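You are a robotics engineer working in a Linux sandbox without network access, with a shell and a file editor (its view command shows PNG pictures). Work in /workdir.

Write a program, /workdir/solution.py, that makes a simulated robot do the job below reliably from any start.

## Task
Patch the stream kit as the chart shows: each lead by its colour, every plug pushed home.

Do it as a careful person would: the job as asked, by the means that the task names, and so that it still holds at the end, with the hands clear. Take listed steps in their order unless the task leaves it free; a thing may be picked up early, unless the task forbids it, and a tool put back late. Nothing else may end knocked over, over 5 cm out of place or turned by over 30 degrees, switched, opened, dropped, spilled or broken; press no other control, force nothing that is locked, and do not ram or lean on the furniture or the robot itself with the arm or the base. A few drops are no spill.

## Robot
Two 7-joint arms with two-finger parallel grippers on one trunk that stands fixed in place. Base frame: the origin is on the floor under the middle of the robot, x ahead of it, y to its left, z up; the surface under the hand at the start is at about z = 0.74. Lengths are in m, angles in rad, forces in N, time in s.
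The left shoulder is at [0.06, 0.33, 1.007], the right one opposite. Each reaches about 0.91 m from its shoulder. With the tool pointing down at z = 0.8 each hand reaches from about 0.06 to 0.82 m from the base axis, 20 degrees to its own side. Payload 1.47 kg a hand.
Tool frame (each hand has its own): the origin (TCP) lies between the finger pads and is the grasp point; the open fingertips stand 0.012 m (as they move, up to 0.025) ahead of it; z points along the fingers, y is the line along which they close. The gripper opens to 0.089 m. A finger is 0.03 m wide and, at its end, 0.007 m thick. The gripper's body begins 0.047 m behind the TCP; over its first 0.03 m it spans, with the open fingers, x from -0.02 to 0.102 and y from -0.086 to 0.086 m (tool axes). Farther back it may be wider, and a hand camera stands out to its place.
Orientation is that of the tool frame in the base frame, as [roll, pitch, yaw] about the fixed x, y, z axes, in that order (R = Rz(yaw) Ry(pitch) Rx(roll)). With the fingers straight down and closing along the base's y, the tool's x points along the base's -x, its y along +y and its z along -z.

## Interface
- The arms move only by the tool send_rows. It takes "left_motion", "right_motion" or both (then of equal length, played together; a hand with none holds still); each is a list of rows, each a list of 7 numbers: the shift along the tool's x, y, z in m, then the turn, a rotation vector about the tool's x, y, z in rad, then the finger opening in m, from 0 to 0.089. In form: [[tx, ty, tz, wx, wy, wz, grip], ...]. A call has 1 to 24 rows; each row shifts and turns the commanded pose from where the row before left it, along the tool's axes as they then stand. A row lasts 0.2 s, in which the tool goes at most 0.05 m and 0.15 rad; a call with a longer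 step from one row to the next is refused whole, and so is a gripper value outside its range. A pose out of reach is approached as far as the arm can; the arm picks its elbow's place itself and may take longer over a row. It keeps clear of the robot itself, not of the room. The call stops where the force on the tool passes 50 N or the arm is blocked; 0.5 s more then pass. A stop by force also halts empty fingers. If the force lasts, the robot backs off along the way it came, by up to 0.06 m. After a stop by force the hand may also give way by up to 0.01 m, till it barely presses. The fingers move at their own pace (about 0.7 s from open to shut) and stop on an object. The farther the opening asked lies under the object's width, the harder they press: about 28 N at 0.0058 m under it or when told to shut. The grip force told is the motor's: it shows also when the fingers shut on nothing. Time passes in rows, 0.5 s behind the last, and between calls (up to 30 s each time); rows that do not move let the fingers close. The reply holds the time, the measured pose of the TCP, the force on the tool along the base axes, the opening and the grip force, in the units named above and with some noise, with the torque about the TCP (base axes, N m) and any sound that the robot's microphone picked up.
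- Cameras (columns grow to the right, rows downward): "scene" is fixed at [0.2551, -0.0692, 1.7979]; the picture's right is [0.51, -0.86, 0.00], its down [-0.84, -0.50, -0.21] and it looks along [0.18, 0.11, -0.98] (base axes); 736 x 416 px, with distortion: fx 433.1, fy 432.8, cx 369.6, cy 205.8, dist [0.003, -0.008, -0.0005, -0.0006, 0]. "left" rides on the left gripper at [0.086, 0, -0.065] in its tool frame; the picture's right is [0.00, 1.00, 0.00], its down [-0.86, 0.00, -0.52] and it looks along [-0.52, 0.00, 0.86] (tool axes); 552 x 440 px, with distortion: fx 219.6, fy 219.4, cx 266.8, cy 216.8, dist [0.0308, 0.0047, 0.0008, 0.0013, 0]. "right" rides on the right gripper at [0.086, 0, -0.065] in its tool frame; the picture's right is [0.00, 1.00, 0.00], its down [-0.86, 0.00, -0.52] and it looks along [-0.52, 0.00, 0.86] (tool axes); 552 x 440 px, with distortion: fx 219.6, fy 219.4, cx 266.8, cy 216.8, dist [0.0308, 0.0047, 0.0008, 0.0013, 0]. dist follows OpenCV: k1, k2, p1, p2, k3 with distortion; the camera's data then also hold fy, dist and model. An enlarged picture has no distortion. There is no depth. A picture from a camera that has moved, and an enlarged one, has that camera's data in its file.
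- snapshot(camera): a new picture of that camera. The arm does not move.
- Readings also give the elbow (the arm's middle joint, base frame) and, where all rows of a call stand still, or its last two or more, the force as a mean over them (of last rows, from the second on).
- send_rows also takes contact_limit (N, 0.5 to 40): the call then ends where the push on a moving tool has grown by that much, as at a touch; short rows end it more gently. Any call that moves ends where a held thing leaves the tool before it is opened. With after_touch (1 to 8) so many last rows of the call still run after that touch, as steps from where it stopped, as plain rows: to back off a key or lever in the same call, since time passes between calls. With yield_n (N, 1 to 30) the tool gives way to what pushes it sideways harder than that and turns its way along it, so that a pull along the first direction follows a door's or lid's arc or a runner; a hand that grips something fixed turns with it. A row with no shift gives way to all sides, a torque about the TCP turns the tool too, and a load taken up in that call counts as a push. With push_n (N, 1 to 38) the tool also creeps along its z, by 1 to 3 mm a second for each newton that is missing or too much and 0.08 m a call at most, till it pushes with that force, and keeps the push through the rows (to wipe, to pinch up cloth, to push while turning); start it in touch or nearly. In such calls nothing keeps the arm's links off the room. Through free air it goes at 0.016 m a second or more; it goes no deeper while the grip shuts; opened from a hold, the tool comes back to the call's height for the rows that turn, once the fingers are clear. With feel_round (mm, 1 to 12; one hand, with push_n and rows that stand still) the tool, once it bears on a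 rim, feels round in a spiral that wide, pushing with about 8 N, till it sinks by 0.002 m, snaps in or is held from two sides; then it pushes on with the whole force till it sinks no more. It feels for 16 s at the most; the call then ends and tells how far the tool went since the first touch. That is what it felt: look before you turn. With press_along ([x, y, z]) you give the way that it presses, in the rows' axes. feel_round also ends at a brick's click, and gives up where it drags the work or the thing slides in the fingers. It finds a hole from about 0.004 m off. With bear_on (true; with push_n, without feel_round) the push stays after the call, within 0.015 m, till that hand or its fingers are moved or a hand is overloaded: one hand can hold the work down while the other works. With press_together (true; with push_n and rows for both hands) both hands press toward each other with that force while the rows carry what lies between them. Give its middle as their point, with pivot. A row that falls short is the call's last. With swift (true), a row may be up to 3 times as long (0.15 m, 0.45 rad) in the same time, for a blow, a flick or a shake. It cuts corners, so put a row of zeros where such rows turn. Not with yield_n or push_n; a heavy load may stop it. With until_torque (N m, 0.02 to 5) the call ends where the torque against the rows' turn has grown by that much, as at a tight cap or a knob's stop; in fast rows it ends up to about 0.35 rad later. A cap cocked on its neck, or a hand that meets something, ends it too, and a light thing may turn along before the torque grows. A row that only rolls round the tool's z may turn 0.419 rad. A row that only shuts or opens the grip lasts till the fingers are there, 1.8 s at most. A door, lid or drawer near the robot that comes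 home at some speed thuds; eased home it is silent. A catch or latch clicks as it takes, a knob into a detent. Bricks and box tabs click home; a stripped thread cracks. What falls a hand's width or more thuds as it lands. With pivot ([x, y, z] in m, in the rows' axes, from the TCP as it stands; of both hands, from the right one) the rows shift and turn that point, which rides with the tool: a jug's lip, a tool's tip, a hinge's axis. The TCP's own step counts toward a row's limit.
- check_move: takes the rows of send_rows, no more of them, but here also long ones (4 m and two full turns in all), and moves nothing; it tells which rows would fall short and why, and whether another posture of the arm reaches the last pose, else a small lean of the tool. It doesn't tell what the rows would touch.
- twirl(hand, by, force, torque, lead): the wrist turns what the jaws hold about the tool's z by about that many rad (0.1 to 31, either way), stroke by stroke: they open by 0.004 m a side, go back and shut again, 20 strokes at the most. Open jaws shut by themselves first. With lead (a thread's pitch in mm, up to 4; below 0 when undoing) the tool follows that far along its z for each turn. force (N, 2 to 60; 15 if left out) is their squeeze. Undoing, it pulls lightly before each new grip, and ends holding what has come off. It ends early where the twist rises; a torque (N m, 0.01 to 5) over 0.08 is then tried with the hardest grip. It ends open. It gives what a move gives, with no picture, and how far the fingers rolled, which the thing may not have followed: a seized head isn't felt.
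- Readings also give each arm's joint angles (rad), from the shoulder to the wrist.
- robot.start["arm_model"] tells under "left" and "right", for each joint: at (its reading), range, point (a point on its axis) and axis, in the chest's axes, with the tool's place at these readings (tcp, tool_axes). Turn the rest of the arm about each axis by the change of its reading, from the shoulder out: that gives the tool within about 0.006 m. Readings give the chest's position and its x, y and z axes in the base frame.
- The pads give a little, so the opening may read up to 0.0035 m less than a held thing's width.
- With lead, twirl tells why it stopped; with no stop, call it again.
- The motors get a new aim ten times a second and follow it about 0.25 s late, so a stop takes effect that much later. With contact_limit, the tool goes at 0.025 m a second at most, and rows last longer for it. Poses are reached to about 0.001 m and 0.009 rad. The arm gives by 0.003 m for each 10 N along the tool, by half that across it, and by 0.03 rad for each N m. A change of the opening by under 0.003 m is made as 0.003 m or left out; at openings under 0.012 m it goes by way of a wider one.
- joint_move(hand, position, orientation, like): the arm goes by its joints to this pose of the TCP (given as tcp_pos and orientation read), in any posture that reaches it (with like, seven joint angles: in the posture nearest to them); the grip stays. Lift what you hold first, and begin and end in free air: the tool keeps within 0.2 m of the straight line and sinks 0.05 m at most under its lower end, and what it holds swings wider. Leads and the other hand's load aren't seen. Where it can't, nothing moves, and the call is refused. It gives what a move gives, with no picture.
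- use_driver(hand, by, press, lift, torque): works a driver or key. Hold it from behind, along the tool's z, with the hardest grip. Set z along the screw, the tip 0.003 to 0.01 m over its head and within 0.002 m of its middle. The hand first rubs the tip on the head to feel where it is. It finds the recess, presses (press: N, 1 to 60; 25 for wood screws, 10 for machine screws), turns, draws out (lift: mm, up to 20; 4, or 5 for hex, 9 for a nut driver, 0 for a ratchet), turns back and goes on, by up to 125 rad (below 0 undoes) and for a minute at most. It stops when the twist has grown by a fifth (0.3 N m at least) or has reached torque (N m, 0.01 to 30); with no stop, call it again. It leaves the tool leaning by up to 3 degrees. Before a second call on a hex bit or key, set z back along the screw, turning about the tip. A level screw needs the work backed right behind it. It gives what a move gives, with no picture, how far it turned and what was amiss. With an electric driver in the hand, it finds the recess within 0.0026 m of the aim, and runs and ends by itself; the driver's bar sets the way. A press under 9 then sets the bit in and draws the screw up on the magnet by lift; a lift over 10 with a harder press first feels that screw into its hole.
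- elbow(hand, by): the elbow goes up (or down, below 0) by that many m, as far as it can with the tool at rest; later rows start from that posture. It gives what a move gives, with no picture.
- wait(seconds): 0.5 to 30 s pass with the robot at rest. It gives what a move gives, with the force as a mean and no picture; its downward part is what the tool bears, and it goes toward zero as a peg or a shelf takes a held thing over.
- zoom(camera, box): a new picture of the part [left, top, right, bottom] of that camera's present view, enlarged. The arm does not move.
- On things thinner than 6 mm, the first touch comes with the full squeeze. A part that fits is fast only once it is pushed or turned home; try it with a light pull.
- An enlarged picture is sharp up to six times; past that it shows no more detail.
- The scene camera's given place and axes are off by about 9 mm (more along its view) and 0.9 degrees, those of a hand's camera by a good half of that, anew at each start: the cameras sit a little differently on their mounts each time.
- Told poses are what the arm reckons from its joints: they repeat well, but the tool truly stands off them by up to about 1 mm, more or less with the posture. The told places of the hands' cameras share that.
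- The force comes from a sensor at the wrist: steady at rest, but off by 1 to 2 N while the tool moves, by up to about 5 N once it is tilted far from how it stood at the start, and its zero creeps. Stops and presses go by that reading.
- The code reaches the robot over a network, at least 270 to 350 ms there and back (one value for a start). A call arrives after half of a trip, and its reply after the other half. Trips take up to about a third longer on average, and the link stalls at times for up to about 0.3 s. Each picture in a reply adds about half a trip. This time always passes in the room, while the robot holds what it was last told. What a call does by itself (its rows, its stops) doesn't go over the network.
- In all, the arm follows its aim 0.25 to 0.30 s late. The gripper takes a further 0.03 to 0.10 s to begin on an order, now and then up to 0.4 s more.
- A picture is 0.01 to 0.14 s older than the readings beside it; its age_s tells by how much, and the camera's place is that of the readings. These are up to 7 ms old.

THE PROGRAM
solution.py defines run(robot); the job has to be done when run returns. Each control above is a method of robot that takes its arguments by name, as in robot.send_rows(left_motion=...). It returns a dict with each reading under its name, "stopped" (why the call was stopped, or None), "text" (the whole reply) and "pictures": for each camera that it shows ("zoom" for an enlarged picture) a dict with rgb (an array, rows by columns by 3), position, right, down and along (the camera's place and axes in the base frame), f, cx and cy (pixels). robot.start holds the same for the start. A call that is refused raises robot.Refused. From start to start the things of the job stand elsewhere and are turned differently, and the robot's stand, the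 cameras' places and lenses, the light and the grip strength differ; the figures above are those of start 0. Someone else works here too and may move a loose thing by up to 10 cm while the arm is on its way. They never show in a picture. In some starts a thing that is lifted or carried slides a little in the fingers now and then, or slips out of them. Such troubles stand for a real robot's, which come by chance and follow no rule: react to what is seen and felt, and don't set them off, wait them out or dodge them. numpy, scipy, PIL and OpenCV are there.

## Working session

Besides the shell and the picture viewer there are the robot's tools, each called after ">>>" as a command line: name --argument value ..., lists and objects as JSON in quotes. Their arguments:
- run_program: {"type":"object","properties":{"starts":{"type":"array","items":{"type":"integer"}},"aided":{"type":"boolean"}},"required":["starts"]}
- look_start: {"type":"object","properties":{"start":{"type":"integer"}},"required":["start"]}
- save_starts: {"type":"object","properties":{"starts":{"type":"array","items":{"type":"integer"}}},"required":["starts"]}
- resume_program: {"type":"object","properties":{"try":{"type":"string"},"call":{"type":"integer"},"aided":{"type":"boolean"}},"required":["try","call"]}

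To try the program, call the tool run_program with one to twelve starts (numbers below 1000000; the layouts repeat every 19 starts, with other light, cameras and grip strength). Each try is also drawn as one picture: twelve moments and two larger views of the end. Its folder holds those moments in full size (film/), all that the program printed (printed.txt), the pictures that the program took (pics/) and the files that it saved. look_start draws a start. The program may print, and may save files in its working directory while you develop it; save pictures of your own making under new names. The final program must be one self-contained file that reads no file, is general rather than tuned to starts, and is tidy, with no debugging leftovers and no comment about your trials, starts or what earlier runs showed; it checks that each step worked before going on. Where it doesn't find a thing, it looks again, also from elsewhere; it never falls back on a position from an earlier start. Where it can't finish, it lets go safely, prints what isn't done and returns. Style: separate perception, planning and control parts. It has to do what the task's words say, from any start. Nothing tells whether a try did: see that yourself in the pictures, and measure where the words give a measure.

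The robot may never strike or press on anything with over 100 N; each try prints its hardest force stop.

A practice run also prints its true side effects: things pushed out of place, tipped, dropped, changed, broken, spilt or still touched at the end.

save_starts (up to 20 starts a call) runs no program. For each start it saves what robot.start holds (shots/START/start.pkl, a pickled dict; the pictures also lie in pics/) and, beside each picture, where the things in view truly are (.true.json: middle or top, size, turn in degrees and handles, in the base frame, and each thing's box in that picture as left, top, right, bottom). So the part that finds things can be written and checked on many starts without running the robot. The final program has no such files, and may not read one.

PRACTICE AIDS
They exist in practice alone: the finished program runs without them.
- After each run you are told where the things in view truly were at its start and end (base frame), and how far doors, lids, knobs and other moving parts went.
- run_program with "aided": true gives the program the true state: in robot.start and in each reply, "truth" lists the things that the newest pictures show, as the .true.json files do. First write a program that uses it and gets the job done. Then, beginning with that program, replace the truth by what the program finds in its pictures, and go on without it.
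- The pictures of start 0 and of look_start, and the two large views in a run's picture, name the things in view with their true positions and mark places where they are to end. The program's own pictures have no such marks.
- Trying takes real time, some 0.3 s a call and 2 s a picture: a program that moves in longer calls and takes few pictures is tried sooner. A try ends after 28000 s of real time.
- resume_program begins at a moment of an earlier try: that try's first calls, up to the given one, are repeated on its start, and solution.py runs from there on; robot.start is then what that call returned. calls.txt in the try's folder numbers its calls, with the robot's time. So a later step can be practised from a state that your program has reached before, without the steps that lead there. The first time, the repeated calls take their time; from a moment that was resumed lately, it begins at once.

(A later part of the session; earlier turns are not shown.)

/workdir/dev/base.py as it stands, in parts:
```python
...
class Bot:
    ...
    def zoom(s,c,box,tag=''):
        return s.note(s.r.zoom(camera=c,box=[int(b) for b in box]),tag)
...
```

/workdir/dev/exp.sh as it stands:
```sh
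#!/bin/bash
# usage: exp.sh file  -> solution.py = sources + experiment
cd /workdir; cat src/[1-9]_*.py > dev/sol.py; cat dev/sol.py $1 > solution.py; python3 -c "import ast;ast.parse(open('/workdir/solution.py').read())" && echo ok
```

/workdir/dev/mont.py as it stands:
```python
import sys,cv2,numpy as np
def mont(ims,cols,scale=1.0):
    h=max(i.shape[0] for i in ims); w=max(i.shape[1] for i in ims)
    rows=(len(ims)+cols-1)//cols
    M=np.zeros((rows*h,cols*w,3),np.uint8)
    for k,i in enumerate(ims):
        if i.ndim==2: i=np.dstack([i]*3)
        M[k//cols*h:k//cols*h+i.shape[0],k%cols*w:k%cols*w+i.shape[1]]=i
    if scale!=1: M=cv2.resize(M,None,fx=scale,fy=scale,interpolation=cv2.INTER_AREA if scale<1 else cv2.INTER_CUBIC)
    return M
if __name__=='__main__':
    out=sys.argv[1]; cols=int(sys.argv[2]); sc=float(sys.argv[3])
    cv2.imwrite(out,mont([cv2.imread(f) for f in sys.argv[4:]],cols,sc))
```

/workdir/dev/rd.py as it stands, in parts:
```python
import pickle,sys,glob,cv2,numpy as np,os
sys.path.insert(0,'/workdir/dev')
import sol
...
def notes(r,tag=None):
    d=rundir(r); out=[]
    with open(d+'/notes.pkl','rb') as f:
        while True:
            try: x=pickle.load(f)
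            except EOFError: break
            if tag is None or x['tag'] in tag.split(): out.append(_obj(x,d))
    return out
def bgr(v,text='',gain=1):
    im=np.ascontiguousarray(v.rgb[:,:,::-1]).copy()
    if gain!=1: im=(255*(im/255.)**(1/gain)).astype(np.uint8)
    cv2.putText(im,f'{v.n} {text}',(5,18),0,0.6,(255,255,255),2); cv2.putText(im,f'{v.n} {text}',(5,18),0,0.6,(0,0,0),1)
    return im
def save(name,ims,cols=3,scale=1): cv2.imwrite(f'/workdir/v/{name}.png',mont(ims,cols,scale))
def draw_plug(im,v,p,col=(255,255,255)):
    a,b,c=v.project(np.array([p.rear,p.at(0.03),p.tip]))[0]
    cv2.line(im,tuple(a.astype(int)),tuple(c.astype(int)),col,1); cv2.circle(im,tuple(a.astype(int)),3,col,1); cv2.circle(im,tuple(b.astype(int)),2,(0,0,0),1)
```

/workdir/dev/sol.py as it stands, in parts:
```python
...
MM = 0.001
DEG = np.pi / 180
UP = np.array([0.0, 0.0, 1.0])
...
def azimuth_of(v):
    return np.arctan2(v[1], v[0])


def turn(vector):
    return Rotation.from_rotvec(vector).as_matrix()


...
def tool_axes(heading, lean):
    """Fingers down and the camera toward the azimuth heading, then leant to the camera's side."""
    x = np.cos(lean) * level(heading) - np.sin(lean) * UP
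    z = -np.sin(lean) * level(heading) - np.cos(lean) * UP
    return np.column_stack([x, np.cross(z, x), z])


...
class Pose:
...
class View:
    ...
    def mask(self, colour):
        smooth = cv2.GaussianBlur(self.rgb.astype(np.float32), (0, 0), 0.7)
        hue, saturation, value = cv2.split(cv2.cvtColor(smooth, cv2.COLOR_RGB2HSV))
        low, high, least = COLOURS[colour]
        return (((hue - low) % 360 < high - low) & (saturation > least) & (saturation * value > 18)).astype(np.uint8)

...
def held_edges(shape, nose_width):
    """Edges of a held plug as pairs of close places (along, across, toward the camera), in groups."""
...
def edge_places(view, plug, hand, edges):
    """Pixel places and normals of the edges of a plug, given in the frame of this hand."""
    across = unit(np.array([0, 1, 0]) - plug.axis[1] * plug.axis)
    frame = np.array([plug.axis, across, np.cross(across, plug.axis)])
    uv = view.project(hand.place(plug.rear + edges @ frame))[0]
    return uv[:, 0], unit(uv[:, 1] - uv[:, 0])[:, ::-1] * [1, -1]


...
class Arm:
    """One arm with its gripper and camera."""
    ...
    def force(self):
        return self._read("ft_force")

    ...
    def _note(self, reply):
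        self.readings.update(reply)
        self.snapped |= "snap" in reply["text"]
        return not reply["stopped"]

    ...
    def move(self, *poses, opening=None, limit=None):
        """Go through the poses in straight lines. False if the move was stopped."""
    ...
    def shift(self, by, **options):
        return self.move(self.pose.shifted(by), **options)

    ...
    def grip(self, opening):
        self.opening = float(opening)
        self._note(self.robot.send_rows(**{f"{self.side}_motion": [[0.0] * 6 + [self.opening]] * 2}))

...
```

>>> resume_program --try "015_start0" --call 130

```text
start 0: the program ran to its end; ended at 220 s after 6 calls; force stops 0; side effects: feed purple lead b is still touched; picture: runs/017_start0/film.png
truly, at the start (base frame, m): red lead middle [0.439, 0.171, 0.745]; red plug middle [0.478, 0.304, 0.747], turned -26.0 degrees; red plug middle [0.519, 0.283, 0.747], turned -24.0 degrees; blue lead middle [0.459, 0.162, 0.744]; blue plug middle [0.369, 0.271, 0.748], turned -57.0 degrees; blue plug middle [0.41, 0.288, 0.748], turned -62.0 degrees; yellow lead middle [0.381, -0.182, 0.744]; yellow plug middle [0.362, -0.045, 0.747], turned 180.0 degrees; yellow plug middle [0.407, -0.048, 0.747], turned 177.0 degrees; green lead middle [0.412, -0.257, 0.744]; green plug middle [0.461, -0.13, 0.748], turned 162.0 degrees; green plug middle [0.503, -0.152, 0.747], turned 3.0 degrees; purple lead middle [0.371, -0.319, 0.745]; purple plug middle [0.336, -0.197, 0.747], turned -6.0 degrees; purple plug middle [0.359, -0.191, 0.752], turned -100.0 degrees
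truly, at the end (base frame, m): red lead middle [0.439, 0.171, 0.745]; red plug middle [0.478, 0.304, 0.747], turned -26.0 degrees; red plug middle [0.519, 0.283, 0.747], turned -24.0 degrees; blue lead middle [0.459, 0.162, 0.744]; blue plug middle [0.369, 0.271, 0.748], turned -57.0 degrees; blue plug middle [0.41, 0.288, 0.748], turned -62.0 degrees; yellow lead middle [0.389, -0.183, 0.744]; yellow plug middle [0.36, -0.046, 0.748], turned 0.0 degrees; yellow plug middle [0.406, -0.048, 0.748], turned 2.0 degrees; green lead middle [0.457, -0.304, 0.776]; green plug middle [0.456, -0.125, 0.748], turned -31.0 degrees; green plug middle [0.562, -0.325, 0.79], turned -60.0 degrees; purple lead middle [0.469, -0.293, 0.804]; purple plug middle [0.333, -0.201, 0.747], turned 47.0 degrees; purple plug middle [0.562, -0.223, 0.799], turned -90.0 degrees; patch chart middle [0.829, 0.091, 0.873], turned -84.0 degrees
start 210.0 [0.5618, -0.2024, 0.823] [3.133, 0.641, 1.571] [1.1, 0.1, 1.3] [0.02, 0.07, -0.08] 0.0148 ['the right tool went since the first touch: [-0.0021, -0.0034, -0.0073]', 'stopped in row 8 (right hand): it sank and bears again, or is held from two sides; the commanded pose is now the measured one']
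push 10 212.0 [0.5617, -0.2021, 0.8228] [3.128, 0.648, 1.565] [-0.6, -0.6, 9.9] [-0.18, 0.13, -0.12] 0.0148 []
push 15 214.1 [0.5617, -0.2019, 0.8217] [3.126, 0.644, 1.562] [0.0, -1.7, 15.2] [-0.29, 0.08, -0.09] 0.0148 []
push 20 216.2 [0.5618, -0.203, 0.8213] [3.126, 0.625, 1.56] [-0.8, -2.6, 19.3] [-0.44, 0.1, -0.09] 0.0148 []
push 25 218.2 [0.562, -0.2033, 0.8175] [3.128, 0.602, 1.562] [-0.3, -3.0, 24.2] [-0.67, 0.2, -0.13] 0.0148 ['heard: snap']
wait 219.5 [0.5621, -0.2033, 0.8175] [3.128, 0.602, 1.562] [-0.2, -3.1, 24.2] [-0.68, 0.22, -0.12] 0.0148 []
```

```bash
cd /workdir; cat > /tmp/e1.py <<'E'


def run(robot):
    def show(tag, r):
        print(tag, r['t'], r['right_tcp_pos'], r['right_orientation'], r['right_ft_force'], r['right_moment'], r['right_width'], [l for l in r['text'].split('\n') if not l.startswith(('left_','right_','chest','t:','left joints','right joints'))])
    arm = Arm.__new__(Arm); arm.robot = robot; arm.side = 'right'; arm.readings = dict(robot.start); arm.opening = 0; arm.snapped = False
    show('start', arm.readings)
    purple = arm.pose.p[1] > -0.25
    socket = np.array([0.5622, -0.2215, 0.785]) if purple else np.array([0.5622, -0.3247, 0.785])
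    heading = azimuth_of(arm.pose.R[:, 0])
    if not purple:
        arm.shift(-0.008 * UP)
    arm.grip(0.022)
    robot.zoom(camera='right', box=[170, 170, 370, 330])
    R = tool_axes(heading, 14 * DEG)
    top = socket + (0.030 + (0.007 if purple else 0.017)) * UP
    pose = Pose(top + 0.003 * UP - R @ np.array([-0.003, 0, 0.025]), R)
    arm.move(pose); show('up', arm.readings)
    arm.grip(0.0095); show('closed', arm.readings)
    robot.zoom(camera='right', box=[170, 170, 370, 330])
    down = (-UP @ R).tolist()
    for f in (10, 10, 15, 20, 25, 30, 36):
        r = robot.send_rows(right_motion=[[0]*6 + [0.0095]]*6, push_n=f, press_along=down, yield_n=1.5)
        show('push %d' % f, r)
        if 'snap' in r['text']: break
    r = robot.wait(seconds=0.5); show('wait', r)
    robot.zoom(camera='right', box=[170, 170, 370, 330])
E
dev/exp.sh /tmp/e1.py
```

```text
ok
```

>>> resume_program --try "015_start0" --call 130

```text
start 0: the program ran to its end; ended at 232 s after 14 calls; force stops 0; side effects: feed purple lead b is still touched; feed purple lead is still touched; picture: runs/018_start0/film.png
truly, at the start (base frame, m): red lead middle [0.439, 0.171, 0.745]; red plug middle [0.478, 0.304, 0.747], turned -26.0 degrees; red plug middle [0.519, 0.283, 0.747], turned -24.0 degrees; blue lead middle [0.459, 0.162, 0.744]; blue plug middle [0.369, 0.271, 0.748], turned -57.0 degrees; blue plug middle [0.41, 0.288, 0.748], turned -62.0 degrees; yellow lead middle [0.381, -0.182, 0.744]; yellow plug middle [0.362, -0.045, 0.747], turned 180.0 degrees; yellow plug middle [0.407, -0.048, 0.747], turned 177.0 degrees; green lead middle [0.412, -0.257, 0.744]; green plug middle [0.461, -0.13, 0.748], turned 162.0 degrees; green plug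 middle [0.503, -0.152, 0.747], turned 3.0 degrees; purple lead middle [0.371, -0.319, 0.745]; purple plug middle [0.336, -0.197, 0.747], turned -6.0 degrees; purple plug middle [0.359, -0.191, 0.752], turned -100.0 degrees
truly, at the end (base frame, m): red lead middle [0.439, 0.171, 0.745]; red plug middle [0.478, 0.304, 0.747], turned -26.0 degrees; red plug middle [0.519, 0.283, 0.747], turned -24.0 degrees; blue lead middle [0.459, 0.162, 0.744]; blue plug middle [0.369, 0.271, 0.748], turned -57.0 degrees; blue plug middle [0.41, 0.288, 0.748], turned -62.0 degrees; yellow lead middle [0.389, -0.183, 0.744]; yellow plug middle [0.36, -0.046, 0.748], turned 0.0 degrees; yellow plug middle [0.406, -0.048, 0.748], turned 2.0 degrees; green lead middle [0.457, -0.304, 0.777]; green plug middle [0.456, -0.125, 0.748], turned -31.0 degrees; green plug middle [0.562, -0.325, 0.79], turned -60.0 degrees; purple lead middle [0.471, -0.288, 0.806]; purple plug middle [0.333, -0.201, 0.747], turned 47.0 degrees; purple plug middle [0.562, -0.221, 0.803], turned -90.0 degrees; patch chart middle [0.829, 0.091, 0.873], turned -84.0 degrees
start 210.0 [0.5618, -0.2024, 0.823] [3.133, 0.641, 1.571] [1.1, 0.1, 1.3] [0.02, 0.07, -0.08] 0.0148 ['the right tool went since the first touch: [-0.0021, -0.0034, -0.0073]', 'stopped in row 8 (right hand): it sank and bears again, or is held from two sides; the commanded pose is now the measured one']
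up 213.7 [0.5626, -0.2125, 0.8488] [3.141, 0.243, 1.571] [0.5, -0.1, 0.3] [0.0, 0.06, -0.03] 0.022 []
closed 215.2 [0.5626, -0.2124, 0.8487] [3.141, 0.243, 1.571] [0.5, 0.1, 0.2] [-0.03, 0.05, -0.03] 0.0101 []
push 10 218.2 [0.5637, -0.2099, 0.8452] [3.14, 0.243, 1.574] [-0.1, 2.0, 9.2] [0.0, 0.05, 0.0] 0.0079 []
push 10 220.3 [0.5637, -0.2098, 0.8452] [3.14, 0.244, 1.573] [-0.3, 1.0, 9.3] [-0.04, 0.04, 0.0] 0.0079 []
push 15 222.3 [0.5638, -0.2094, 0.845] [3.138, 0.246, 1.573] [-0.8, 0.7, 14.6] [-0.12, 0.05, 0.02] 0.0079 []
push 20 224.4 [0.5639, -0.2085, 0.8442] [3.14, 0.26, 1.576] [-1.5, 0.9, 19.3] [-0.17, 0.1, -0.05] 0.0079 []
push 25 226.5 [0.5636, -0.2084, 0.844] [3.141, 0.263, 1.578] [-0.4, 1.1, 24.1] [-0.18, 0.06, -0.02] 0.0079 []
push 30 228.5 [0.5634, -0.2083, 0.8438] [-3.14, 0.272, 1.574] [-1.3, 0.6, 30.8] [-0.21, 0.12, -0.02] 0.0079 []
push 36 230.6 [0.5631, -0.2078, 0.8434] [-3.137, 0.288, 1.576] [-0.4, 1.0, 35.8] [-0.18, 0.0, -0.06] 0.0079 []
wait 231.9 [0.563, -0.2079, 0.8433] [-3.137, 0.288, 1.576] [-0.6, 0.8, 35.8] [-0.18, 0.01, -0.05] 0.0079 []
```

>>> resume_program --try "012_start0" --call 83

```text
start 0: the program ran to its end; ended at 150 s after 12 calls; force stops 0; side effects: feed green lead b is still touched; feed green lead is still touched; picture: runs/019_start0/film.png
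truly, at the start (base frame, m): red lead middle [0.439, 0.171, 0.745]; red plug middle [0.478, 0.304, 0.747], turned -26.0 degrees; red plug middle [0.519, 0.283, 0.747], turned -24.0 degrees; blue lead middle [0.459, 0.162, 0.744]; blue plug middle [0.369, 0.271, 0.748], turned -57.0 degrees; blue plug middle [0.41, 0.288, 0.748], turned -62.0 degrees; yellow lead middle [0.381, -0.182, 0.744]; yellow plug middle [0.362, -0.045, 0.747], turned 180.0 degrees; yellow plug middle [0.407, -0.048, 0.747], turned 177.0 degrees; green lead middle [0.412, -0.257, 0.744]; green plug middle [0.461, -0.13, 0.748], turned 162.0 degrees; green plug middle [0.503, -0.152, 0.747], turned 3.0 degrees; purple lead middle [0.371, -0.319, 0.745]; purple plug middle [0.336, -0.197, 0.747], turned -6.0 degrees; purple plug middle [0.359, -0.191, 0.752], turned -100.0 degrees
truly, at the end (base frame, m): red lead middle [0.439, 0.171, 0.745]; red plug middle [0.478, 0.304, 0.747], turned -26.0 degrees; red plug middle [0.519, 0.283, 0.747], turned -24.0 degrees; blue lead middle [0.459, 0.162, 0.744]; blue plug middle [0.369, 0.271, 0.748], turned -57.0 degrees; blue plug middle [0.41, 0.288, 0.748], turned -62.0 degrees; yellow lead middle [0.387, -0.183, 0.744]; yellow plug middle [0.36, -0.046, 0.748], turned 0.0 degrees; yellow plug middle [0.405, -0.048, 0.748], turned 0.0 degrees; green lead middle [0.456, -0.302, 0.779]; green plug middle [0.454, -0.125, 0.748], turned -30.0 degrees; green plug middle [0.562, -0.325, 0.79], turned -69.0 degrees; purple lead middle [0.367, -0.321, 0.744]; purple plug middle [0.336, -0.197, 0.747], turned -26.0 degrees; purple plug middle [0.362, -0.193, 0.752], turned -162.0 degrees; gaffer tape roll middle [0.87, -0.46, 0.764], turned -90.0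 degrees
start 133.4 [0.5537, -0.3083, 0.8439] [3.136, 0.512, 2.008] [1.4, -1.2, 0.1] [-0.05, -0.08, -0.01] 0.0148 []
up 138.3 [0.5584, -0.317, 0.8587] [3.141, 0.243, 2.009] [-0.1, 0.0, 0.0] [-0.01, -0.03, -0.01] 0.0216 []
closed 139.7 [0.5583, -0.317, 0.8587] [3.141, 0.244, 2.009] [-0.1, -0.1, 0.1] [0.0, -0.05, -0.01] 0.0097 []
push 10 142.2 [0.5595, -0.3164, 0.8504] [3.138, 0.246, 2.007] [-1.9, -0.2, 7.7] [-0.02, 0.04, -0.03] 0.0097 []
push 10 144.3 [0.559, -0.3167, 0.8493] [3.136, 0.248, 2.007] [-1.1, 0.2, 9.5] [-0.07, 0.04, -0.01] 0.0097 []
push 15 146.3 [0.5588, -0.3167, 0.8417] [3.136, 0.249, 2.007] [-1.0, -0.2, 8.7] [-0.08, -0.01, -0.02] 0.0101 []
push 20 148.4 [0.5587, -0.3162, 0.8387] [3.141, 0.256, 2.005] [-0.6, -0.1, 18.0] [-0.17, 0.03, -0.03] 0.0104 ['heard: snap']
wait 149.7 [0.5587, -0.3162, 0.8387] [3.141, 0.256, 2.005] [-0.5, -0.1, 18.1] [-0.18, 0.04, -0.02] 0.0104 []
```

```bash
cd /workdir; python3 dev/mont.py v/a.png 3 1 $(ls runs/018_start0/pics/*zoom.png | tail -3) $(ls runs/019_start0/pics/*zoom.png | tail -3)
```

```text
(no output)
```

View /workdir/v/a.png

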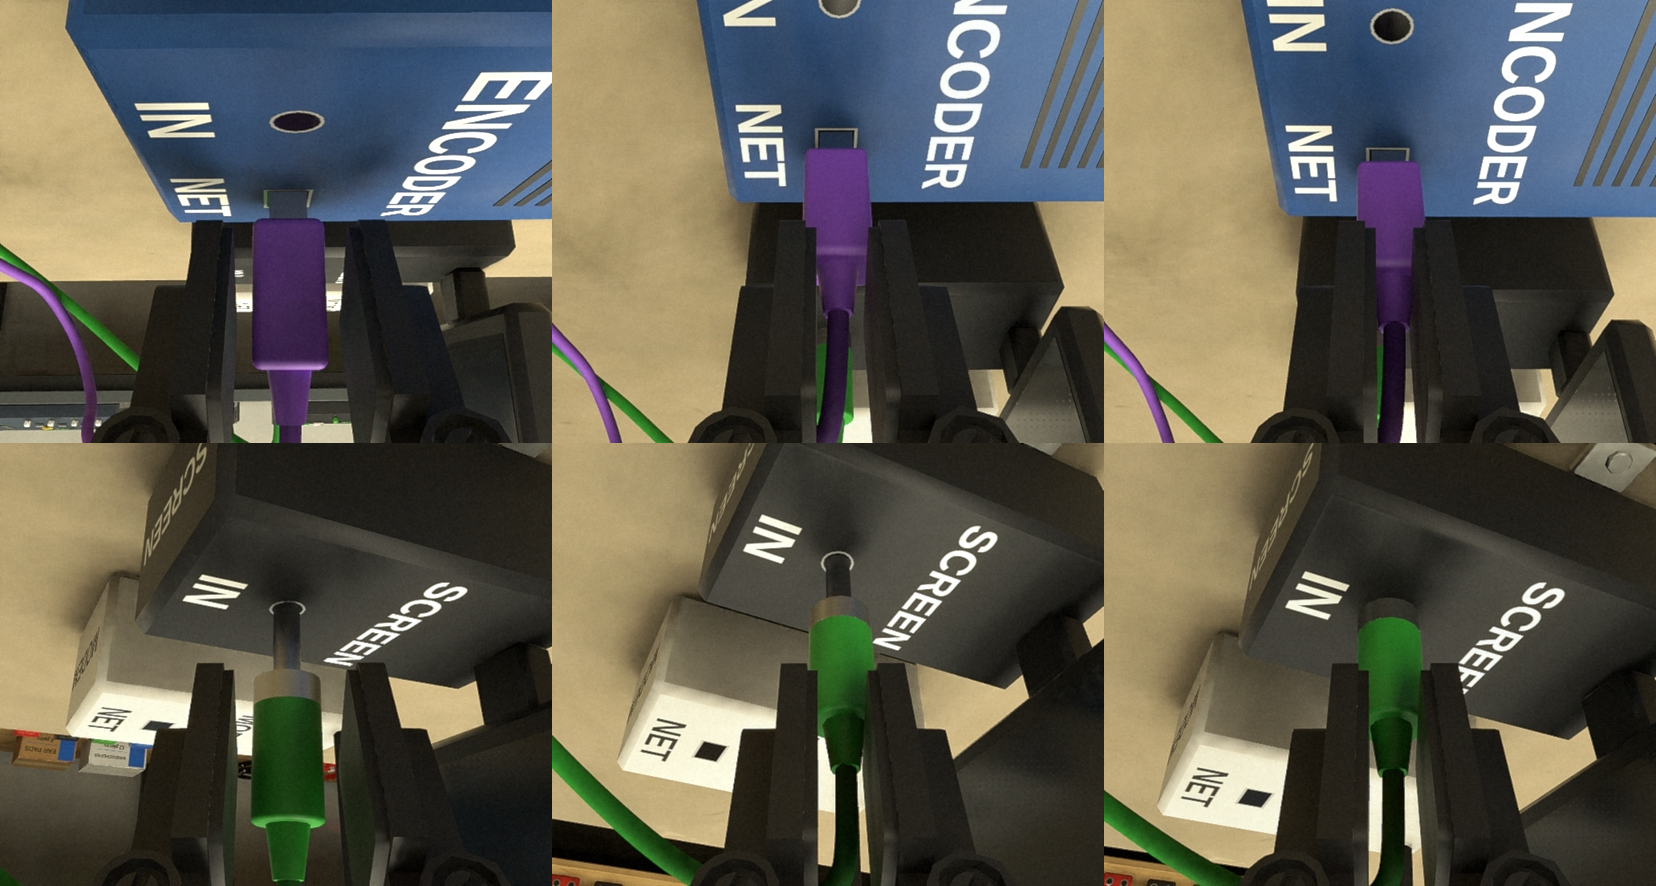

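```bash
cd /workdir; cat > /tmp/a.py <<'E'
import sys; sys.path.insert(0,'/workdir/dev')
from rd import *
ims=[]
for x in notes(12,'shut hover'):
    v=x['view'] if 'view' in x else x['views'][1]
    if v.n not in (73,79,118,124,194,200): continue
    held=x['held']
    im=bgr(v,x['tag'],1.5)
    k=3
    big=cv2.resize(im,None,fx=k,fy=k,interpolation=cv2.INTER_CUBIC)
    uv,nrm=edge_places(v,held,x['hand'],held_edges(held.shape,0.008))
    for p in uv: cv2.circle(big,tuple(((p+0.5)*k-0.5).round().astype(int)),1,(0,0,255),-1)
    c=int(uv[:,0].mean()*k)
    ims.append(big[250:,c-160:c+160])
    print(v.n,held,v.f)
save('a',ims,6,1)
print(notes(12,'shut')[0]['truth'][:3])
E
python3 /tmp/a.py
```

```text
73 Plug(colour='green', rear=array([-0.0145,  0.    ,  0.0129]), axis=array([0.4869, 0.    , 0.8735]), score=1.0) 738.9
79 Plug(colour='green', rear=array([-0.0145,  0.    ,  0.0129]), axis=array([0.4869, 0.    , 0.8735]), score=1.0) 738.9
118 Plug(colour='purple', rear=array([-0.0154, -0.    ,  0.0141]), axis=array([0.5807, 0.    , 0.8142]), score=1.0) 738.1
124 Plug(colour='purple', rear=array([-0.0154, -0.    ,  0.0141]), axis=array([0.5807, 0.    , 0.8142]), score=1.0) 738.1
194 Plug(colour='yellow', rear=array([-0.0149, -0.    ,  0.0139]), axis=array([0.5022, 0.    , 0.8647]), score=1.0) 738.5
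200 Plug(colour='yellow', rear=array([-0.0149, -0.    ,  0.0139]), axis=array([0.5022, 0.    , 0.8647]), score=1.0) 738.5
[{'name': 'red lead', 'centre': [0.439, 0.171, 0.745], 'corners': [[0.506, 0.253, 0.747], [0.463, 0.275, 0.747], [0.386, 0.099, 0.742], [0.412, 0.084, 0.746]], 'top_z': 0.748}, {'name': 'red plug', 'centre': [0.478, 0.304, 0.747], 'size': [0.015, 0.015, 0.07], 'yaw': -26.0, 'tilt': 90, 'foot_top_z': [0.739, 0.756]}, {'name': 'red plug', 'centre': [0.519, 0.283, 0.747], 'size': [0.015, 0.015, 0.07], 'yaw': -24.0, 'tilt': 90, 'foot_top_z': [0.739, 0.756]}]
```

View /workdir/v/a.png

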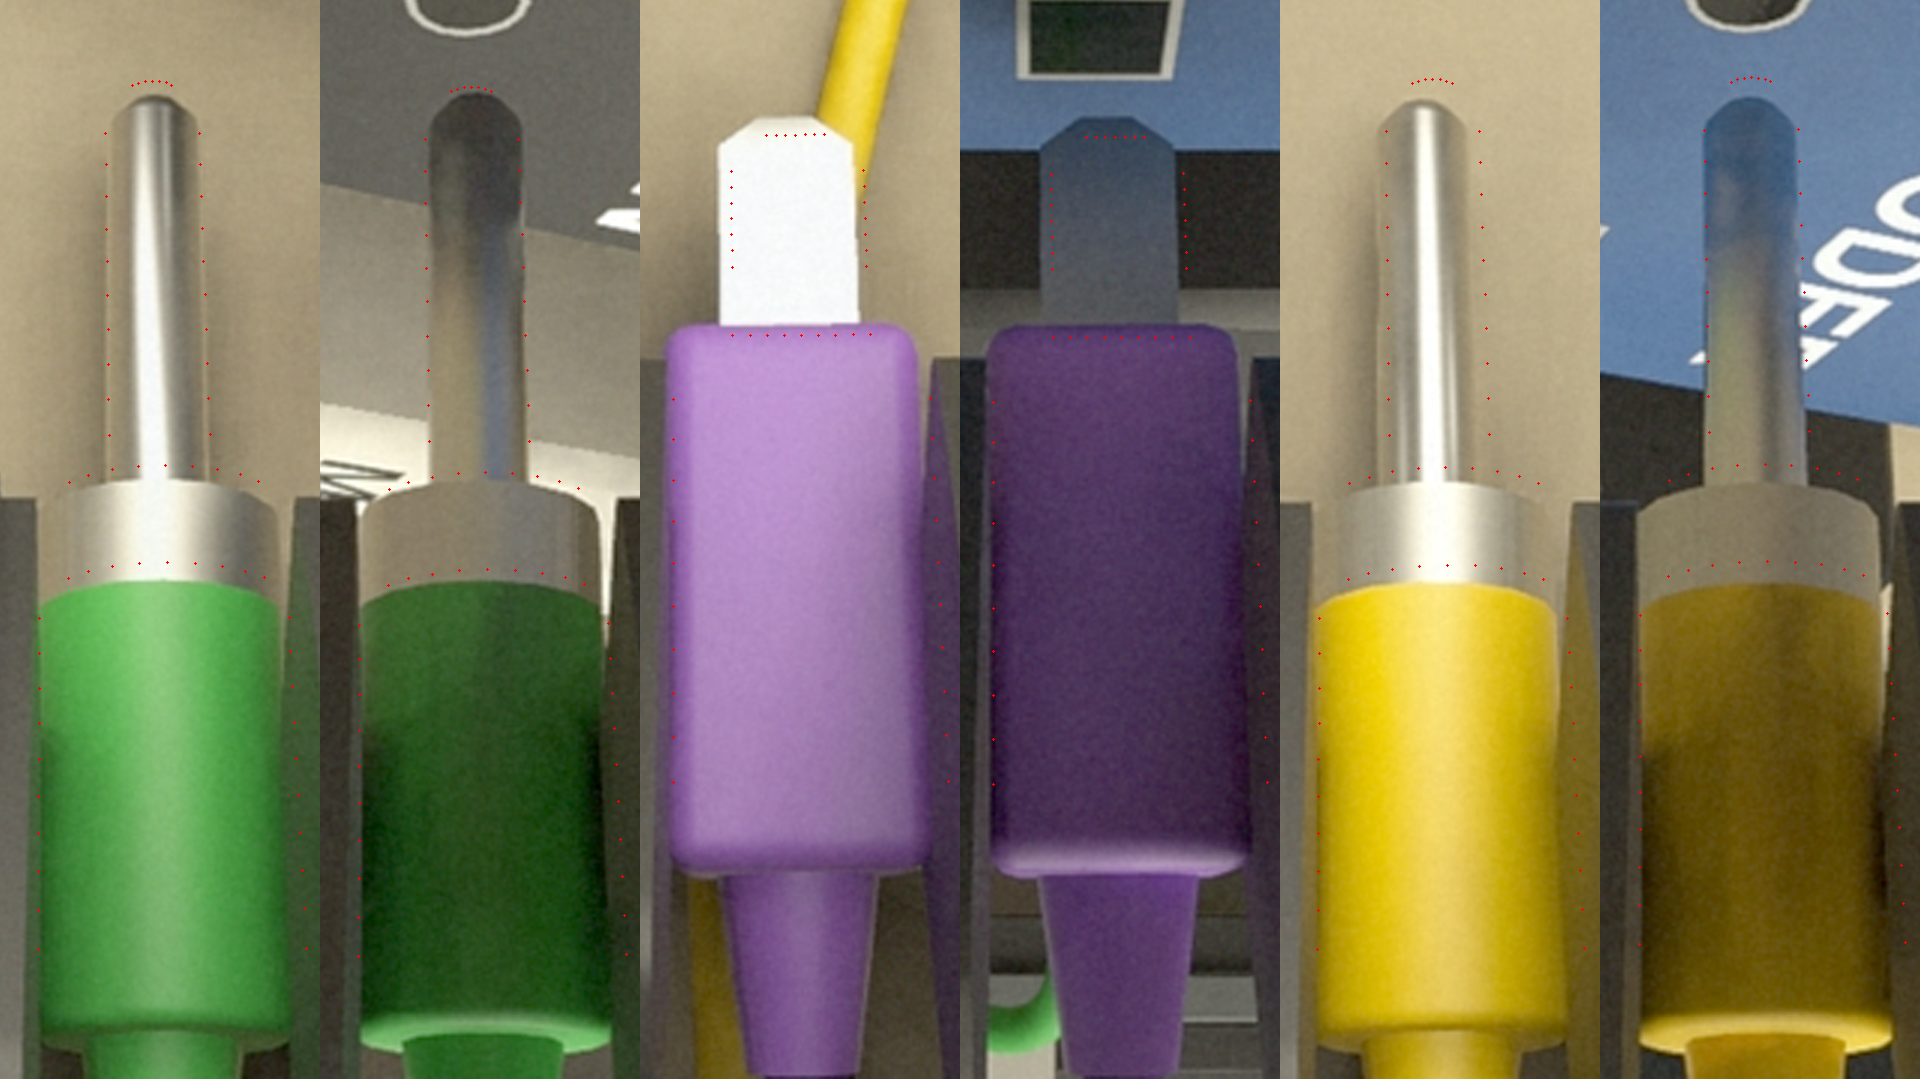

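```bash
cd /workdir; cat > /tmp/e1.py <<'E'


def run(robot):
    arm = Arm.__new__(Arm); arm.robot = robot; arm.side = 'right'; arm.readings = dict(robot.start); arm.opening = 0; arm.snapped = False
    def show(tag):
        r = arm.readings
        tr = ''
        print(tag, r['right_tcp_pos'], r['right_orientation'], r['right_ft_force'], r['right_moment'], [l[:60] for l in r['text'].split('\n') if not l.startswith(('left_','right_','chest','t:','left joints','right joints'))])
    def truth():
        r = robot.zoom(camera='right', box=[190, 190, 350, 320])
        print('   truth', [(t['centre'], t.get('tilt'), t.get('yaw')) for t in r['truth'] if t['name'] == 'purple plug' and t['centre'][2] > 0.78])
    start = arm.pose
    nose = np.array([0.562, -0.2215, 0.782])
    truth()
    for ax, tilt in ((0, 0), (0, 2), (0, 4), (0, -2), (1, 2), (1, -2)):
        T = turn(tilt * DEG * np.eye(3)[ax])
        arm.move(Pose(nose + T @ (start.p - nose), T @ start.R)); show('== %d %d' % (ax, tilt))
        truth()
        arm.snapped = False
        for f in (8, 12, 15, 18, 21, 24, 28, 32, 36):
            R = arm.pose.R
            lat = (0.4 * MM * arm.force * [1, 1, 0]) @ R
            arm._note(robot.send_rows(right_motion=[[*lat.tolist(), 0, 0, 0, 0]] + [[0]*7]*5, push_n=f, press_along=(-UP @ R).tolist()))
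            show('push %d' % f)
            if arm.snapped: break
        truth()
        for i in range(12):
            arm.shift(0.4 * MM * arm.force * [1, 1, 0] + UP * MM * max(3, 0.5 * arm.force[2]))
            if arm.force[2] < 0: show('   pull')
            if arm.pose.p[2] > start.p[2] - 0.0015: break
E
dev/exp.sh /tmp/e1.py
```

```text
ok
```

>>> resume_program --try "015_start0" --call 130 --aided true

```text
start 0: the program ran to its end; ended at 350 s after 91 calls; force stops 0; side effects: feed purple lead b is still touched; picture: runs/020_start0/film.png
truly, at the start (base frame, m): red lead middle [0.439, 0.171, 0.745]; red plug middle [0.478, 0.304, 0.747], turned -26.0 degrees; red plug middle [0.519, 0.283, 0.747], turned -24.0 degrees; blue lead middle [0.459, 0.162, 0.744]; blue plug middle [0.369, 0.271, 0.748], turned -57.0 degrees; blue plug middle [0.41, 0.288, 0.748], turned -62.0 degrees; yellow lead middle [0.381, -0.182, 0.744]; yellow plug middle [0.362, -0.045, 0.747], turned 180.0 degrees; yellow plug middle [0.407, -0.048, 0.747], turned 177.0 degrees; green lead middle [0.412, -0.257, 0.744]; green plug middle [0.461, -0.13, 0.748], turned 162.0 degrees; green plug middle [0.503, -0.152, 0.747], turned 3.0 degrees; purple lead middle [0.371, -0.319, 0.745]; purple plug middle [0.336, -0.197, 0.747], turned -6.0 degrees; purple plug middle [0.359, -0.191, 0.752], turned -100.0 degrees
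truly, at the end (base frame, m): red lead middle [0.439, 0.171, 0.745]; red plug middle [0.478, 0.304, 0.747], turned -26.0 degrees; red plug middle [0.519, 0.283, 0.747], turned -24.0 degrees; blue lead middle [0.459, 0.162, 0.744]; blue plug middle [0.369, 0.271, 0.748], turned -57.0 degrees; blue plug middle [0.41, 0.288, 0.748], turned -62.0 degrees; yellow lead middle [0.389, -0.183, 0.744]; yellow plug middle [0.36, -0.046, 0.748], turned 0.0 degrees; yellow plug middle [0.406, -0.048, 0.748], turned 2.0 degrees; green lead middle [0.457, -0.304, 0.776]; green plug middle [0.456, -0.125, 0.748], turned -31.0 degrees; purple lead middle [0.469, -0.292, 0.806]; purple plug middle [0.333, -0.201, 0.747], turned 48.0 degrees; purple plug middle [0.562, -0.223, 0.809], turned -90.0 degrees; patch chart middle [0.829, 0.091, 0.873], turned -84.0 degrees; gaffer tape roll middle [0.87, -0.46, 0.764], turned -90.0 degrees
ush 8 [0.5636, -0.2028, 0.8248] [-3.108, 0.647, 1.592] [-0.2, -1.0, 7.8] [-0.19, 0.11, -0.07] []
push 12 [0.5636, -0.2026, 0.8216] [-3.108, 0.651, 1.592] [-1.8, -1.7, 11.8] [-0.26, 0.11, -0.06] []
push 15 [0.5632, -0.2028, 0.8207] [-3.115, 0.651, 1.589] [0.3, -1.0, 14.3] [-0.27, 0.05, -0.04] []
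push 18 [0.5634, -0.2027, 0.8206] [-3.11, 0.653, 1.59] [-2.7, -1.1, 17.4] [-0.37, 0.16, -0.09] []
push 21 [0.563, -0.2025, 0.8199] [-3.117, 0.653, 1.587] [-0.7, 0.0, 20.4] [-0.42, 0.08, -0.07] []
push 24 [0.5629, -0.2024, 0.8155] [-3.124, 0.66, 1.579] [-0.5, -1.8, 23.8] [-0.54, 0.04, -0.11] ['heard: snap']
   truth [([0.562, -0.223, 0.799], 2, -90.0)]
   pull [0.563, -0.203, 0.8162] [-3.11, 0.639, 1.593] [2.1, 2.4, -4.3] [0.05, -0.09, -0.09] []
   pull [0.5631, -0.203, 0.8163] [-3.105, 0.639, 1.595] [2.9, 1.0, -6.8] [0.09, -0.08, -0.05] []
   pull [0.5632, -0.203, 0.8164] [-3.102, 0.637, 1.599] [3.1, 1.2, -12.4] [0.14, -0.07, -0.04] []
   pull [0.5633, -0.203, 0.8165] [-3.096, 0.636, 1.6] [3.2, 1.5, -17.7] [0.2, -0.07, -0.07] []
   pull [0.5636, -0.2031, 0.8168] [-3.089, 0.632, 1.604] [-1.4, -0.7, -26.4] [0.36, 0.05, -0.13] []
== 1 -2 [0.5603, -0.2026, 0.8252] [3.086, 0.646, 1.543] [-0.7, -1.7, 5.8] [-0.15, 0.11, -0.12] []
   truth [([0.561, -0.223, 0.808], 3, -90.0)]
push 8 [0.5606, -0.2025, 0.8246] [3.084, 0.644, 1.543] [-0.3, -0.6, 6.5] [-0.14, 0.02, -0.05] []
push 12 [0.5605, -0.2024, 0.8214] [3.084, 0.648, 1.541] [-1.5, -1.5, 11.2] [-0.22, 0.06, -0.09] []
push 15 [0.5604, -0.2024, 0.8212] [3.08, 0.647, 1.539] [-1.4, -0.3, 13.4] [-0.22, 0.03, -0.08] []
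push 18 [0.5602, -0.202, 0.8204] [3.079, 0.653, 1.536] [-2.3, -2.4, 19.1] [-0.36, 0.06, -0.1] []
push 21 [0.56, -0.2022, 0.8203] [3.071, 0.649, 1.534] [0.6, -0.1, 19.7] [-0.3, 0.02, -0.09] []
push 24 [0.5602, -0.2024, 0.8193] [3.073, 0.653, 1.532] [-0.8, -0.9, 24.0] [-0.38, 0.12, -0.13] []
push 28 [0.5601, -0.2022, 0.8192] [3.072, 0.656, 1.532] [-2.0, -1.3, 27.6] [-0.5, 0.15, -0.15] []
push 32 [0.5605, -0.2017, 0.8152] [3.07, 0.663, 1.534] [-1.9, -1.3, 31.8] [-0.76, 0.24, -0.06] ['heard: snap']
   truth [([0.561, -0.222, 0.799], 2, -90.0)]
   pull [0.5606, -0.2026, 0.8163] [3.084, 0.635, 1.545] [2.9, 1.4, -1.0] [0.2, -0.03, 0.01] []
   pull [0.5608, -0.2027, 0.8163] [3.089, 0.634, 1.548] [2.0, 1.4, -6.4] [0.3, -0.03, 0.02] []
   pull [0.5609, -0.2029, 0.8164] [3.094, 0.63, 1.552] [2.1, 1.4, -11.9] [0.4, -0.03, 0.01] []
   pull [0.5614, -0.2027, 0.824] [3.098, 0.637, 1.548] [-6.4, 0.1, -1.7] [0.06, 0.23, -0.14] []
```

```bash
cd /workdir; cut -c1-130 runs/020_start0/printed.txt
```

```text
   truth [([0.562, -0.223, 0.805], 1, -90.0)]
== 0 0 [0.5618, -0.2024, 0.823] [3.133, 0.641, 1.571] [0.8, -0.1, 0.4] [0.03, 0.07, -0.08] []
   truth [([0.562, -0.223, 0.805], 1, -90.0)]
push 8 [0.5619, -0.2022, 0.8228] [3.133, 0.646, 1.567] [-1.3, -0.9, 6.4] [-0.11, 0.18, -0.14] []
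push 12 [0.5619, -0.202, 0.8222] [3.131, 0.649, 1.566] [-2.9, -1.3, 11.5] [-0.25, 0.22, -0.16] []
push 15 [0.5615, -0.202, 0.822] [3.122, 0.649, 1.562] [-0.4, -0.6, 14.7] [-0.25, 0.1, -0.1] []
push 18 [0.5617, -0.2018, 0.8213] [3.124, 0.649, 1.562] [-2.2, -0.1, 17.0] [-0.29, 0.15, -0.13] []
push 21 [0.5613, -0.2016, 0.8205] [3.117, 0.655, 1.559] [-1.2, -0.9, 21.8] [-0.45, 0.08, -0.07] []
push 24 [0.5613, -0.2015, 0.8203] [3.117, 0.657, 1.557] [-1.9, -1.2, 23.8] [-0.5, 0.11, -0.09] []
push 28 [0.5616, -0.2014, 0.8161] [3.117, 0.657, 1.559] [-1.6, -1.7, 29.2] [-0.47, 0.25, -0.11] ['heard: snap']
   truth [([0.562, -0.222, 0.799], 1, -90.0)]
   pull [0.5613, -0.2025, 0.8168] [3.114, 0.633, 1.56] [8.9, 3.9, -0.7] [0.13, -0.14, 0.06] []
   pull [0.5616, -0.2025, 0.8169] [3.124, 0.632, 1.566] [4.4, 2.3, -5.0] [0.22, -0.07, 0.0] []
   pull [0.5624, -0.2026, 0.8169] [3.138, 0.628, 1.575] [-0.4, 2.5, -10.5] [0.29, 0.1, -0.08] []
   pull [0.562, -0.2027, 0.8206] [3.136, 0.63, 1.571] [-0.8, -0.1, -12.8] [0.25, 0.11, -0.09] []
== 0 2 [0.5622, -0.2032, 0.8263] [3.133, 0.613, 1.568] [-2.4, -1.6, 7.3] [-0.18, 0.14, -0.09] []
   truth [([0.562, -0.223, 0.808], 2, -90.0)]
push 8 [0.562, -0.2033, 0.8263] [3.128, 0.611, 1.566] [-0.9, -0.8, 7.9] [-0.16, 0.07, -0.07] []
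push 12 [0.5619, -0.2032, 0.8227] [3.128, 0.614, 1.563] [-1.4, -1.4, 11.1] [-0.2, 0.14, -0.1] []
push 15 [0.5618, -0.2032, 0.822] [3.124, 0.614, 1.562] [-1.6, -0.5, 14.3] [-0.23, 0.16, -0.1] []
push 18 [0.5618, -0.2031, 0.8216] [3.12, 0.614, 1.56] [-0.8, -0.1, 17.3] [-0.28, 0.12, -0.08] []
push 21 [0.5615, -0.2028, 0.8207] [3.121, 0.618, 1.558] [-2.1, -0.5, 20.3] [-0.39, 0.14, -0.08] []
push 24 [0.5613, -0.2027, 0.8206] [3.114, 0.62, 1.555] [-0.9, -1.4, 23.7] [-0.43, 0.06, -0.05] []
push 28 [0.5615, -0.2028, 0.8169] [3.116, 0.623, 1.559] [-0.7, 0.5, 26.4] [-0.62, 0.18, -0.06] ['heard: snap']
   truth [([0.562, -0.223, 0.799], 2, -90.0)]
   pull [0.5618, -0.2033, 0.8173] [3.129, 0.609, 1.569] [2.5, 2.5, -0.9] [-0.06, -0.1, -0.05] []
   pull [0.5619, -0.2034, 0.8174] [3.133, 0.607, 1.571] [2.8, 1.6, -5.8] [0.0, -0.12, -0.03] []
   pull [0.5621, -0.2034, 0.8174] [3.138, 0.607, 1.574] [3.0, 1.9, -11.2] [0.04, -0.09, -0.04] []
   pull [0.5622, -0.2034, 0.8175] [3.142, 0.605, 1.576] [3.0, 2.1, -16.4] [0.08, -0.11, -0.04] []
   pull [0.5625, -0.2035, 0.818] [-3.131, 0.6, 1.581] [-2.1, 1.2, -26.0] [0.37, 0.1, -0.08] []
== 0 4 [0.563, -0.2028, 0.8303] [3.126, 0.574, 1.569] [-1.3, 1.7, 11.9] [-0.09, 0.09, -0.03] []
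   truth [([0.563, -0.222, 0.811], 4, -90.0)]
push 8 [0.5629, -0.2029, 0.8303] [3.124, 0.57, 1.569] [0.9, 1.8, 6.9] [-0.03, -0.02, -0.01] []
push 12 [0.5629, -0.2027, 0.8302] [3.124, 0.576, 1.565] [0.2, 0.1, 11.2] [-0.14, 0.02, -0.03] []
push 15 [0.5629, -0.2026, 0.8302] [3.124, 0.58, 1.566] [-1.0, -0.5, 15.0] [-0.21, 0.09, -0.04] []
push 18 [0.563, -0.2025, 0.8302] [3.124, 0.581, 1.566] [-1.8, -1.1, 17.2] [-0.28, 0.12, -0.04] []
push 21 [0.5628, -0.2025, 0.8302] [3.121, 0.581, 1.564] [-1.2, -1.0, 20.6] [-0.27, 0.08, -0.03] []
push 24 [0.5628, -0.2025, 0.8302] [3.119, 0.581, 1.564] [-1.4, -0.2, 24.1] [-0.25, 0.12, -0.05] []
push 28 [0.5627, -0.2023, 0.8301] [3.116, 0.585, 1.56] [-1.6, -1.8, 28.0] [-0.35, 0.11, -0.05] []
push 32 [0.5626, -0.2024, 0.8301] [3.113, 0.584, 1.559] [-1.8, -0.9, 31.3] [-0.34, 0.12, -0.05] []
push 36 [0.5623, -0.2034, 0.8294] [3.11, 0.589, 1.555] [-1.6, -2.7, 35.1] [-0.46, 0.16, -0.08] []
   truth [([0.563, -0.222, 0.811], 6, -90.0)]
== 0 -2 [0.5617, -0.2018, 0.8243] [3.127, 0.677, 1.567] [4.2, -1.2, 6.9] [-0.09, -0.1, 0.01] []
   truth [([0.562, -0.222, 0.808], 1, -90.0)]
push 8 [0.5622, -0.2017, 0.8242] [3.14, 0.679, 1.574] [0.9, -0.3, 8.0] [-0.08, 0.05, -0.06] []
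push 12 [0.5623, -0.2015, 0.8208] [3.142, 0.681, 1.574] [-0.8, -0.6, 11.2] [-0.18, 0.07, -0.06] []
push 15 [0.5624, -0.2011, 0.8199] [3.141, 0.686, 1.572] [-1.7, -1.2, 14.6] [-0.31, 0.14, -0.11] []
push 18 [0.5623, -0.201, 0.8198] [3.136, 0.686, 1.571] [-1.1, -1.0, 17.7] [-0.33, 0.07, -0.07] []
push 21 [0.5617, -0.2012, 0.8192] [3.133, 0.687, 1.569] [-0.7, -0.9, 21.2] [-0.39, 0.05, -0.06] []
push 24 [0.5621, -0.2015, 0.8146] [3.135, 0.687, 1.571] [-0.4, -0.8, 21.2] [-0.36, 0.12, -0.04] ['heard: snap']
   truth [([0.562, -0.222, 0.799], 0, -90.0)]
   pull [0.5619, -0.202, 0.815] [3.133, 0.674, 1.574] [5.7, 3.2, -0.5] [0.07, -0.05, 0.02] []
   pull [0.5622, -0.202, 0.815] [-3.139, 0.672, 1.581] [2.5, 0.9, -4.9] [0.17, -0.06, -0.03] []
   pull [0.5624, -0.2023, 0.8154] [-3.135, 0.667, 1.585] [1.1, 1.2, -13.8] [0.36, 0.01, -0.03] []
== 1 2 [0.5635, -0.203, 0.825] [-3.112, 0.644, 1.592] [-1.0, -1.1, 6.2] [-0.15, 0.07, -0.07] []
   truth [([0.563, -0.223, 0.808], 3, -90.0)]
push 8 [0.5636, -0.2028, 0.8248] [-3.108, 0.647, 1.592] [-0.2, -1.0, 7.8] [-0.19, 0.11, -0.07] []
push 12 [0.5636, -0.2026, 0.8216] [-3.108, 0.651, 1.592] [-1.8, -1.7, 11.8] [-0.26, 0.11, -0.06] []
push 15 [0.5632, -0.2028, 0.8207] [-3.115, 0.651, 1.589] [0.3, -1.0, 14.3] [-0.27, 0.05, -0.04] []
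push 18 [0.5634, -0.2027, 0.8206] [-3.11, 0.653, 1.59] [-2.7, -1.1, 17.4] [-0.37, 0.16, -0.09] []
push 21 [0.563, -0.2025, 0.8199] [-3.117, 0.653, 1.587] [-0.7, 0.0, 20.4] [-0.42, 0.08, -0.07] []
push 24 [0.5629, -0.2024, 0.8155] [-3.124, 0.66, 1.579] [-0.5, -1.8, 23.8] [-0.54, 0.04, -0.11] ['heard: snap']
   truth [([0.562, -0.223, 0.799], 2, -90.0)]
   pull [0.563, -0.203, 0.8162] [-3.11, 0.639, 1.593] [2.1, 2.4, -4.3] [0.05, -0.09, -0.09] []
   pull [0.5631, -0.203, 0.8163] [-3.105, 0.639, 1.595] [2.9, 1.0, -6.8] [0.09, -0.08, -0.05] []
   pull [0.5632, -0.203, 0.8164] [-3.102, 0.637, 1.599] [3.1, 1.2, -12.4] [0.14, -0.07, -0.04] []
   pull [0.5633, -0.203, 0.8165] [-3.096, 0.636, 1.6] [3.2, 1.5, -17.7] [0.2, -0.07, -0.07] []
   pull [0.5636, -0.2031, 0.8168] [-3.089, 0.632, 1.604] [-1.4, -0.7, -26.4] [0.36, 0.05, -0.13] []
== 1 -2 [0.5603, -0.2026, 0.8252] [3.086, 0.646, 1.543] [-0.7, -1.7, 5.8] [-0.15, 0.11, -0.12] []
   truth [([0.561, -0.223, 0.808], 3, -90.0)]
push 8 [0.5606, -0.2025, 0.8246] [3.084, 0.644, 1.543] [-0.3, -0.6, 6.5] [-0.14, 0.02, -0.05] []
push 12 [0.5605, -0.2024, 0.8214] [3.084, 0.648, 1.541] [-1.5, -1.5, 11.2] [-0.22, 0.06, -0.09] []
push 15 [0.5604, -0.2024, 0.8212] [3.08, 0.647, 1.539] [-1.4, -0.3, 13.4] [-0.22, 0.03, -0.08] []
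push 18 [0.5602, -0.202, 0.8204] [3.079, 0.653, 1.536] [-2.3, -2.4, 19.1] [-0.36, 0.06, -0.1] []
push 21 [0.56, -0.2022, 0.8203] [3.071, 0.649, 1.534] [0.6, -0.1, 19.7] [-0.3, 0.02, -0.09] []
push 24 [0.5602, -0.2024, 0.8193] [3.073, 0.653, 1.532] [-0.8, -0.9, 24.0] [-0.38, 0.12, -0.13] []
push 28 [0.5601, -0.2022, 0.8192] [3.072, 0.656, 1.532] [-2.0, -1.3, 27.6] [-0.5, 0.15, -0.15] []
push 32 [0.5605, -0.2017, 0.8152] [3.07, 0.663, 1.534] [-1.9, -1.3, 31.8] [-0.76, 0.24, -0.06] ['heard: snap']
   truth [([0.561, -0.222, 0.799], 2, -90.0)]
   pull [0.5606, -0.2026, 0.8163] [3.084, 0.635, 1.545] [2.9, 1.4, -1.0] [0.2, -0.03, 0.01] []
   pull [0.5608, -0.2027, 0.8163] [3.089, 0.634, 1.548] [2.0, 1.4, -6.4] [0.3, -0.03, 0.02] []
   pull [0.5609, -0.2029, 0.8164] [3.094, 0.63, 1.552] [2.1, 1.4, -11.9] [0.4, -0.03, 0.01] []
   pull [0.5614, -0.2027, 0.824] [3.098, 0.637, 1.548] [-6.4, 0.1, -1.7] [0.06, 0.23, -0.14] []
```

```bash
cd /workdir; cat > /tmp/a.py <<'E'
import sys; sys.path.insert(0,'/workdir/dev')
from rd import *
ims=[]
for x in notes(12,'survey'):
    if x['n'] not in (265,231): continue
    for v in x['survey'].views:
        im=bgr(v)
        m=v.mask('yellow')
        for p in x['survey'].plugs: draw_plug(im,v,p)
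        ims.append(im)
    for v in x['survey'].views:
        im=bgr(v); m=v.mask('yellow'); im[m>0]=(0,0,255); ims.append(im)
save('a',ims[6:],3,1)
E
python3 /tmp/a.py
```

```text
(no output)
```

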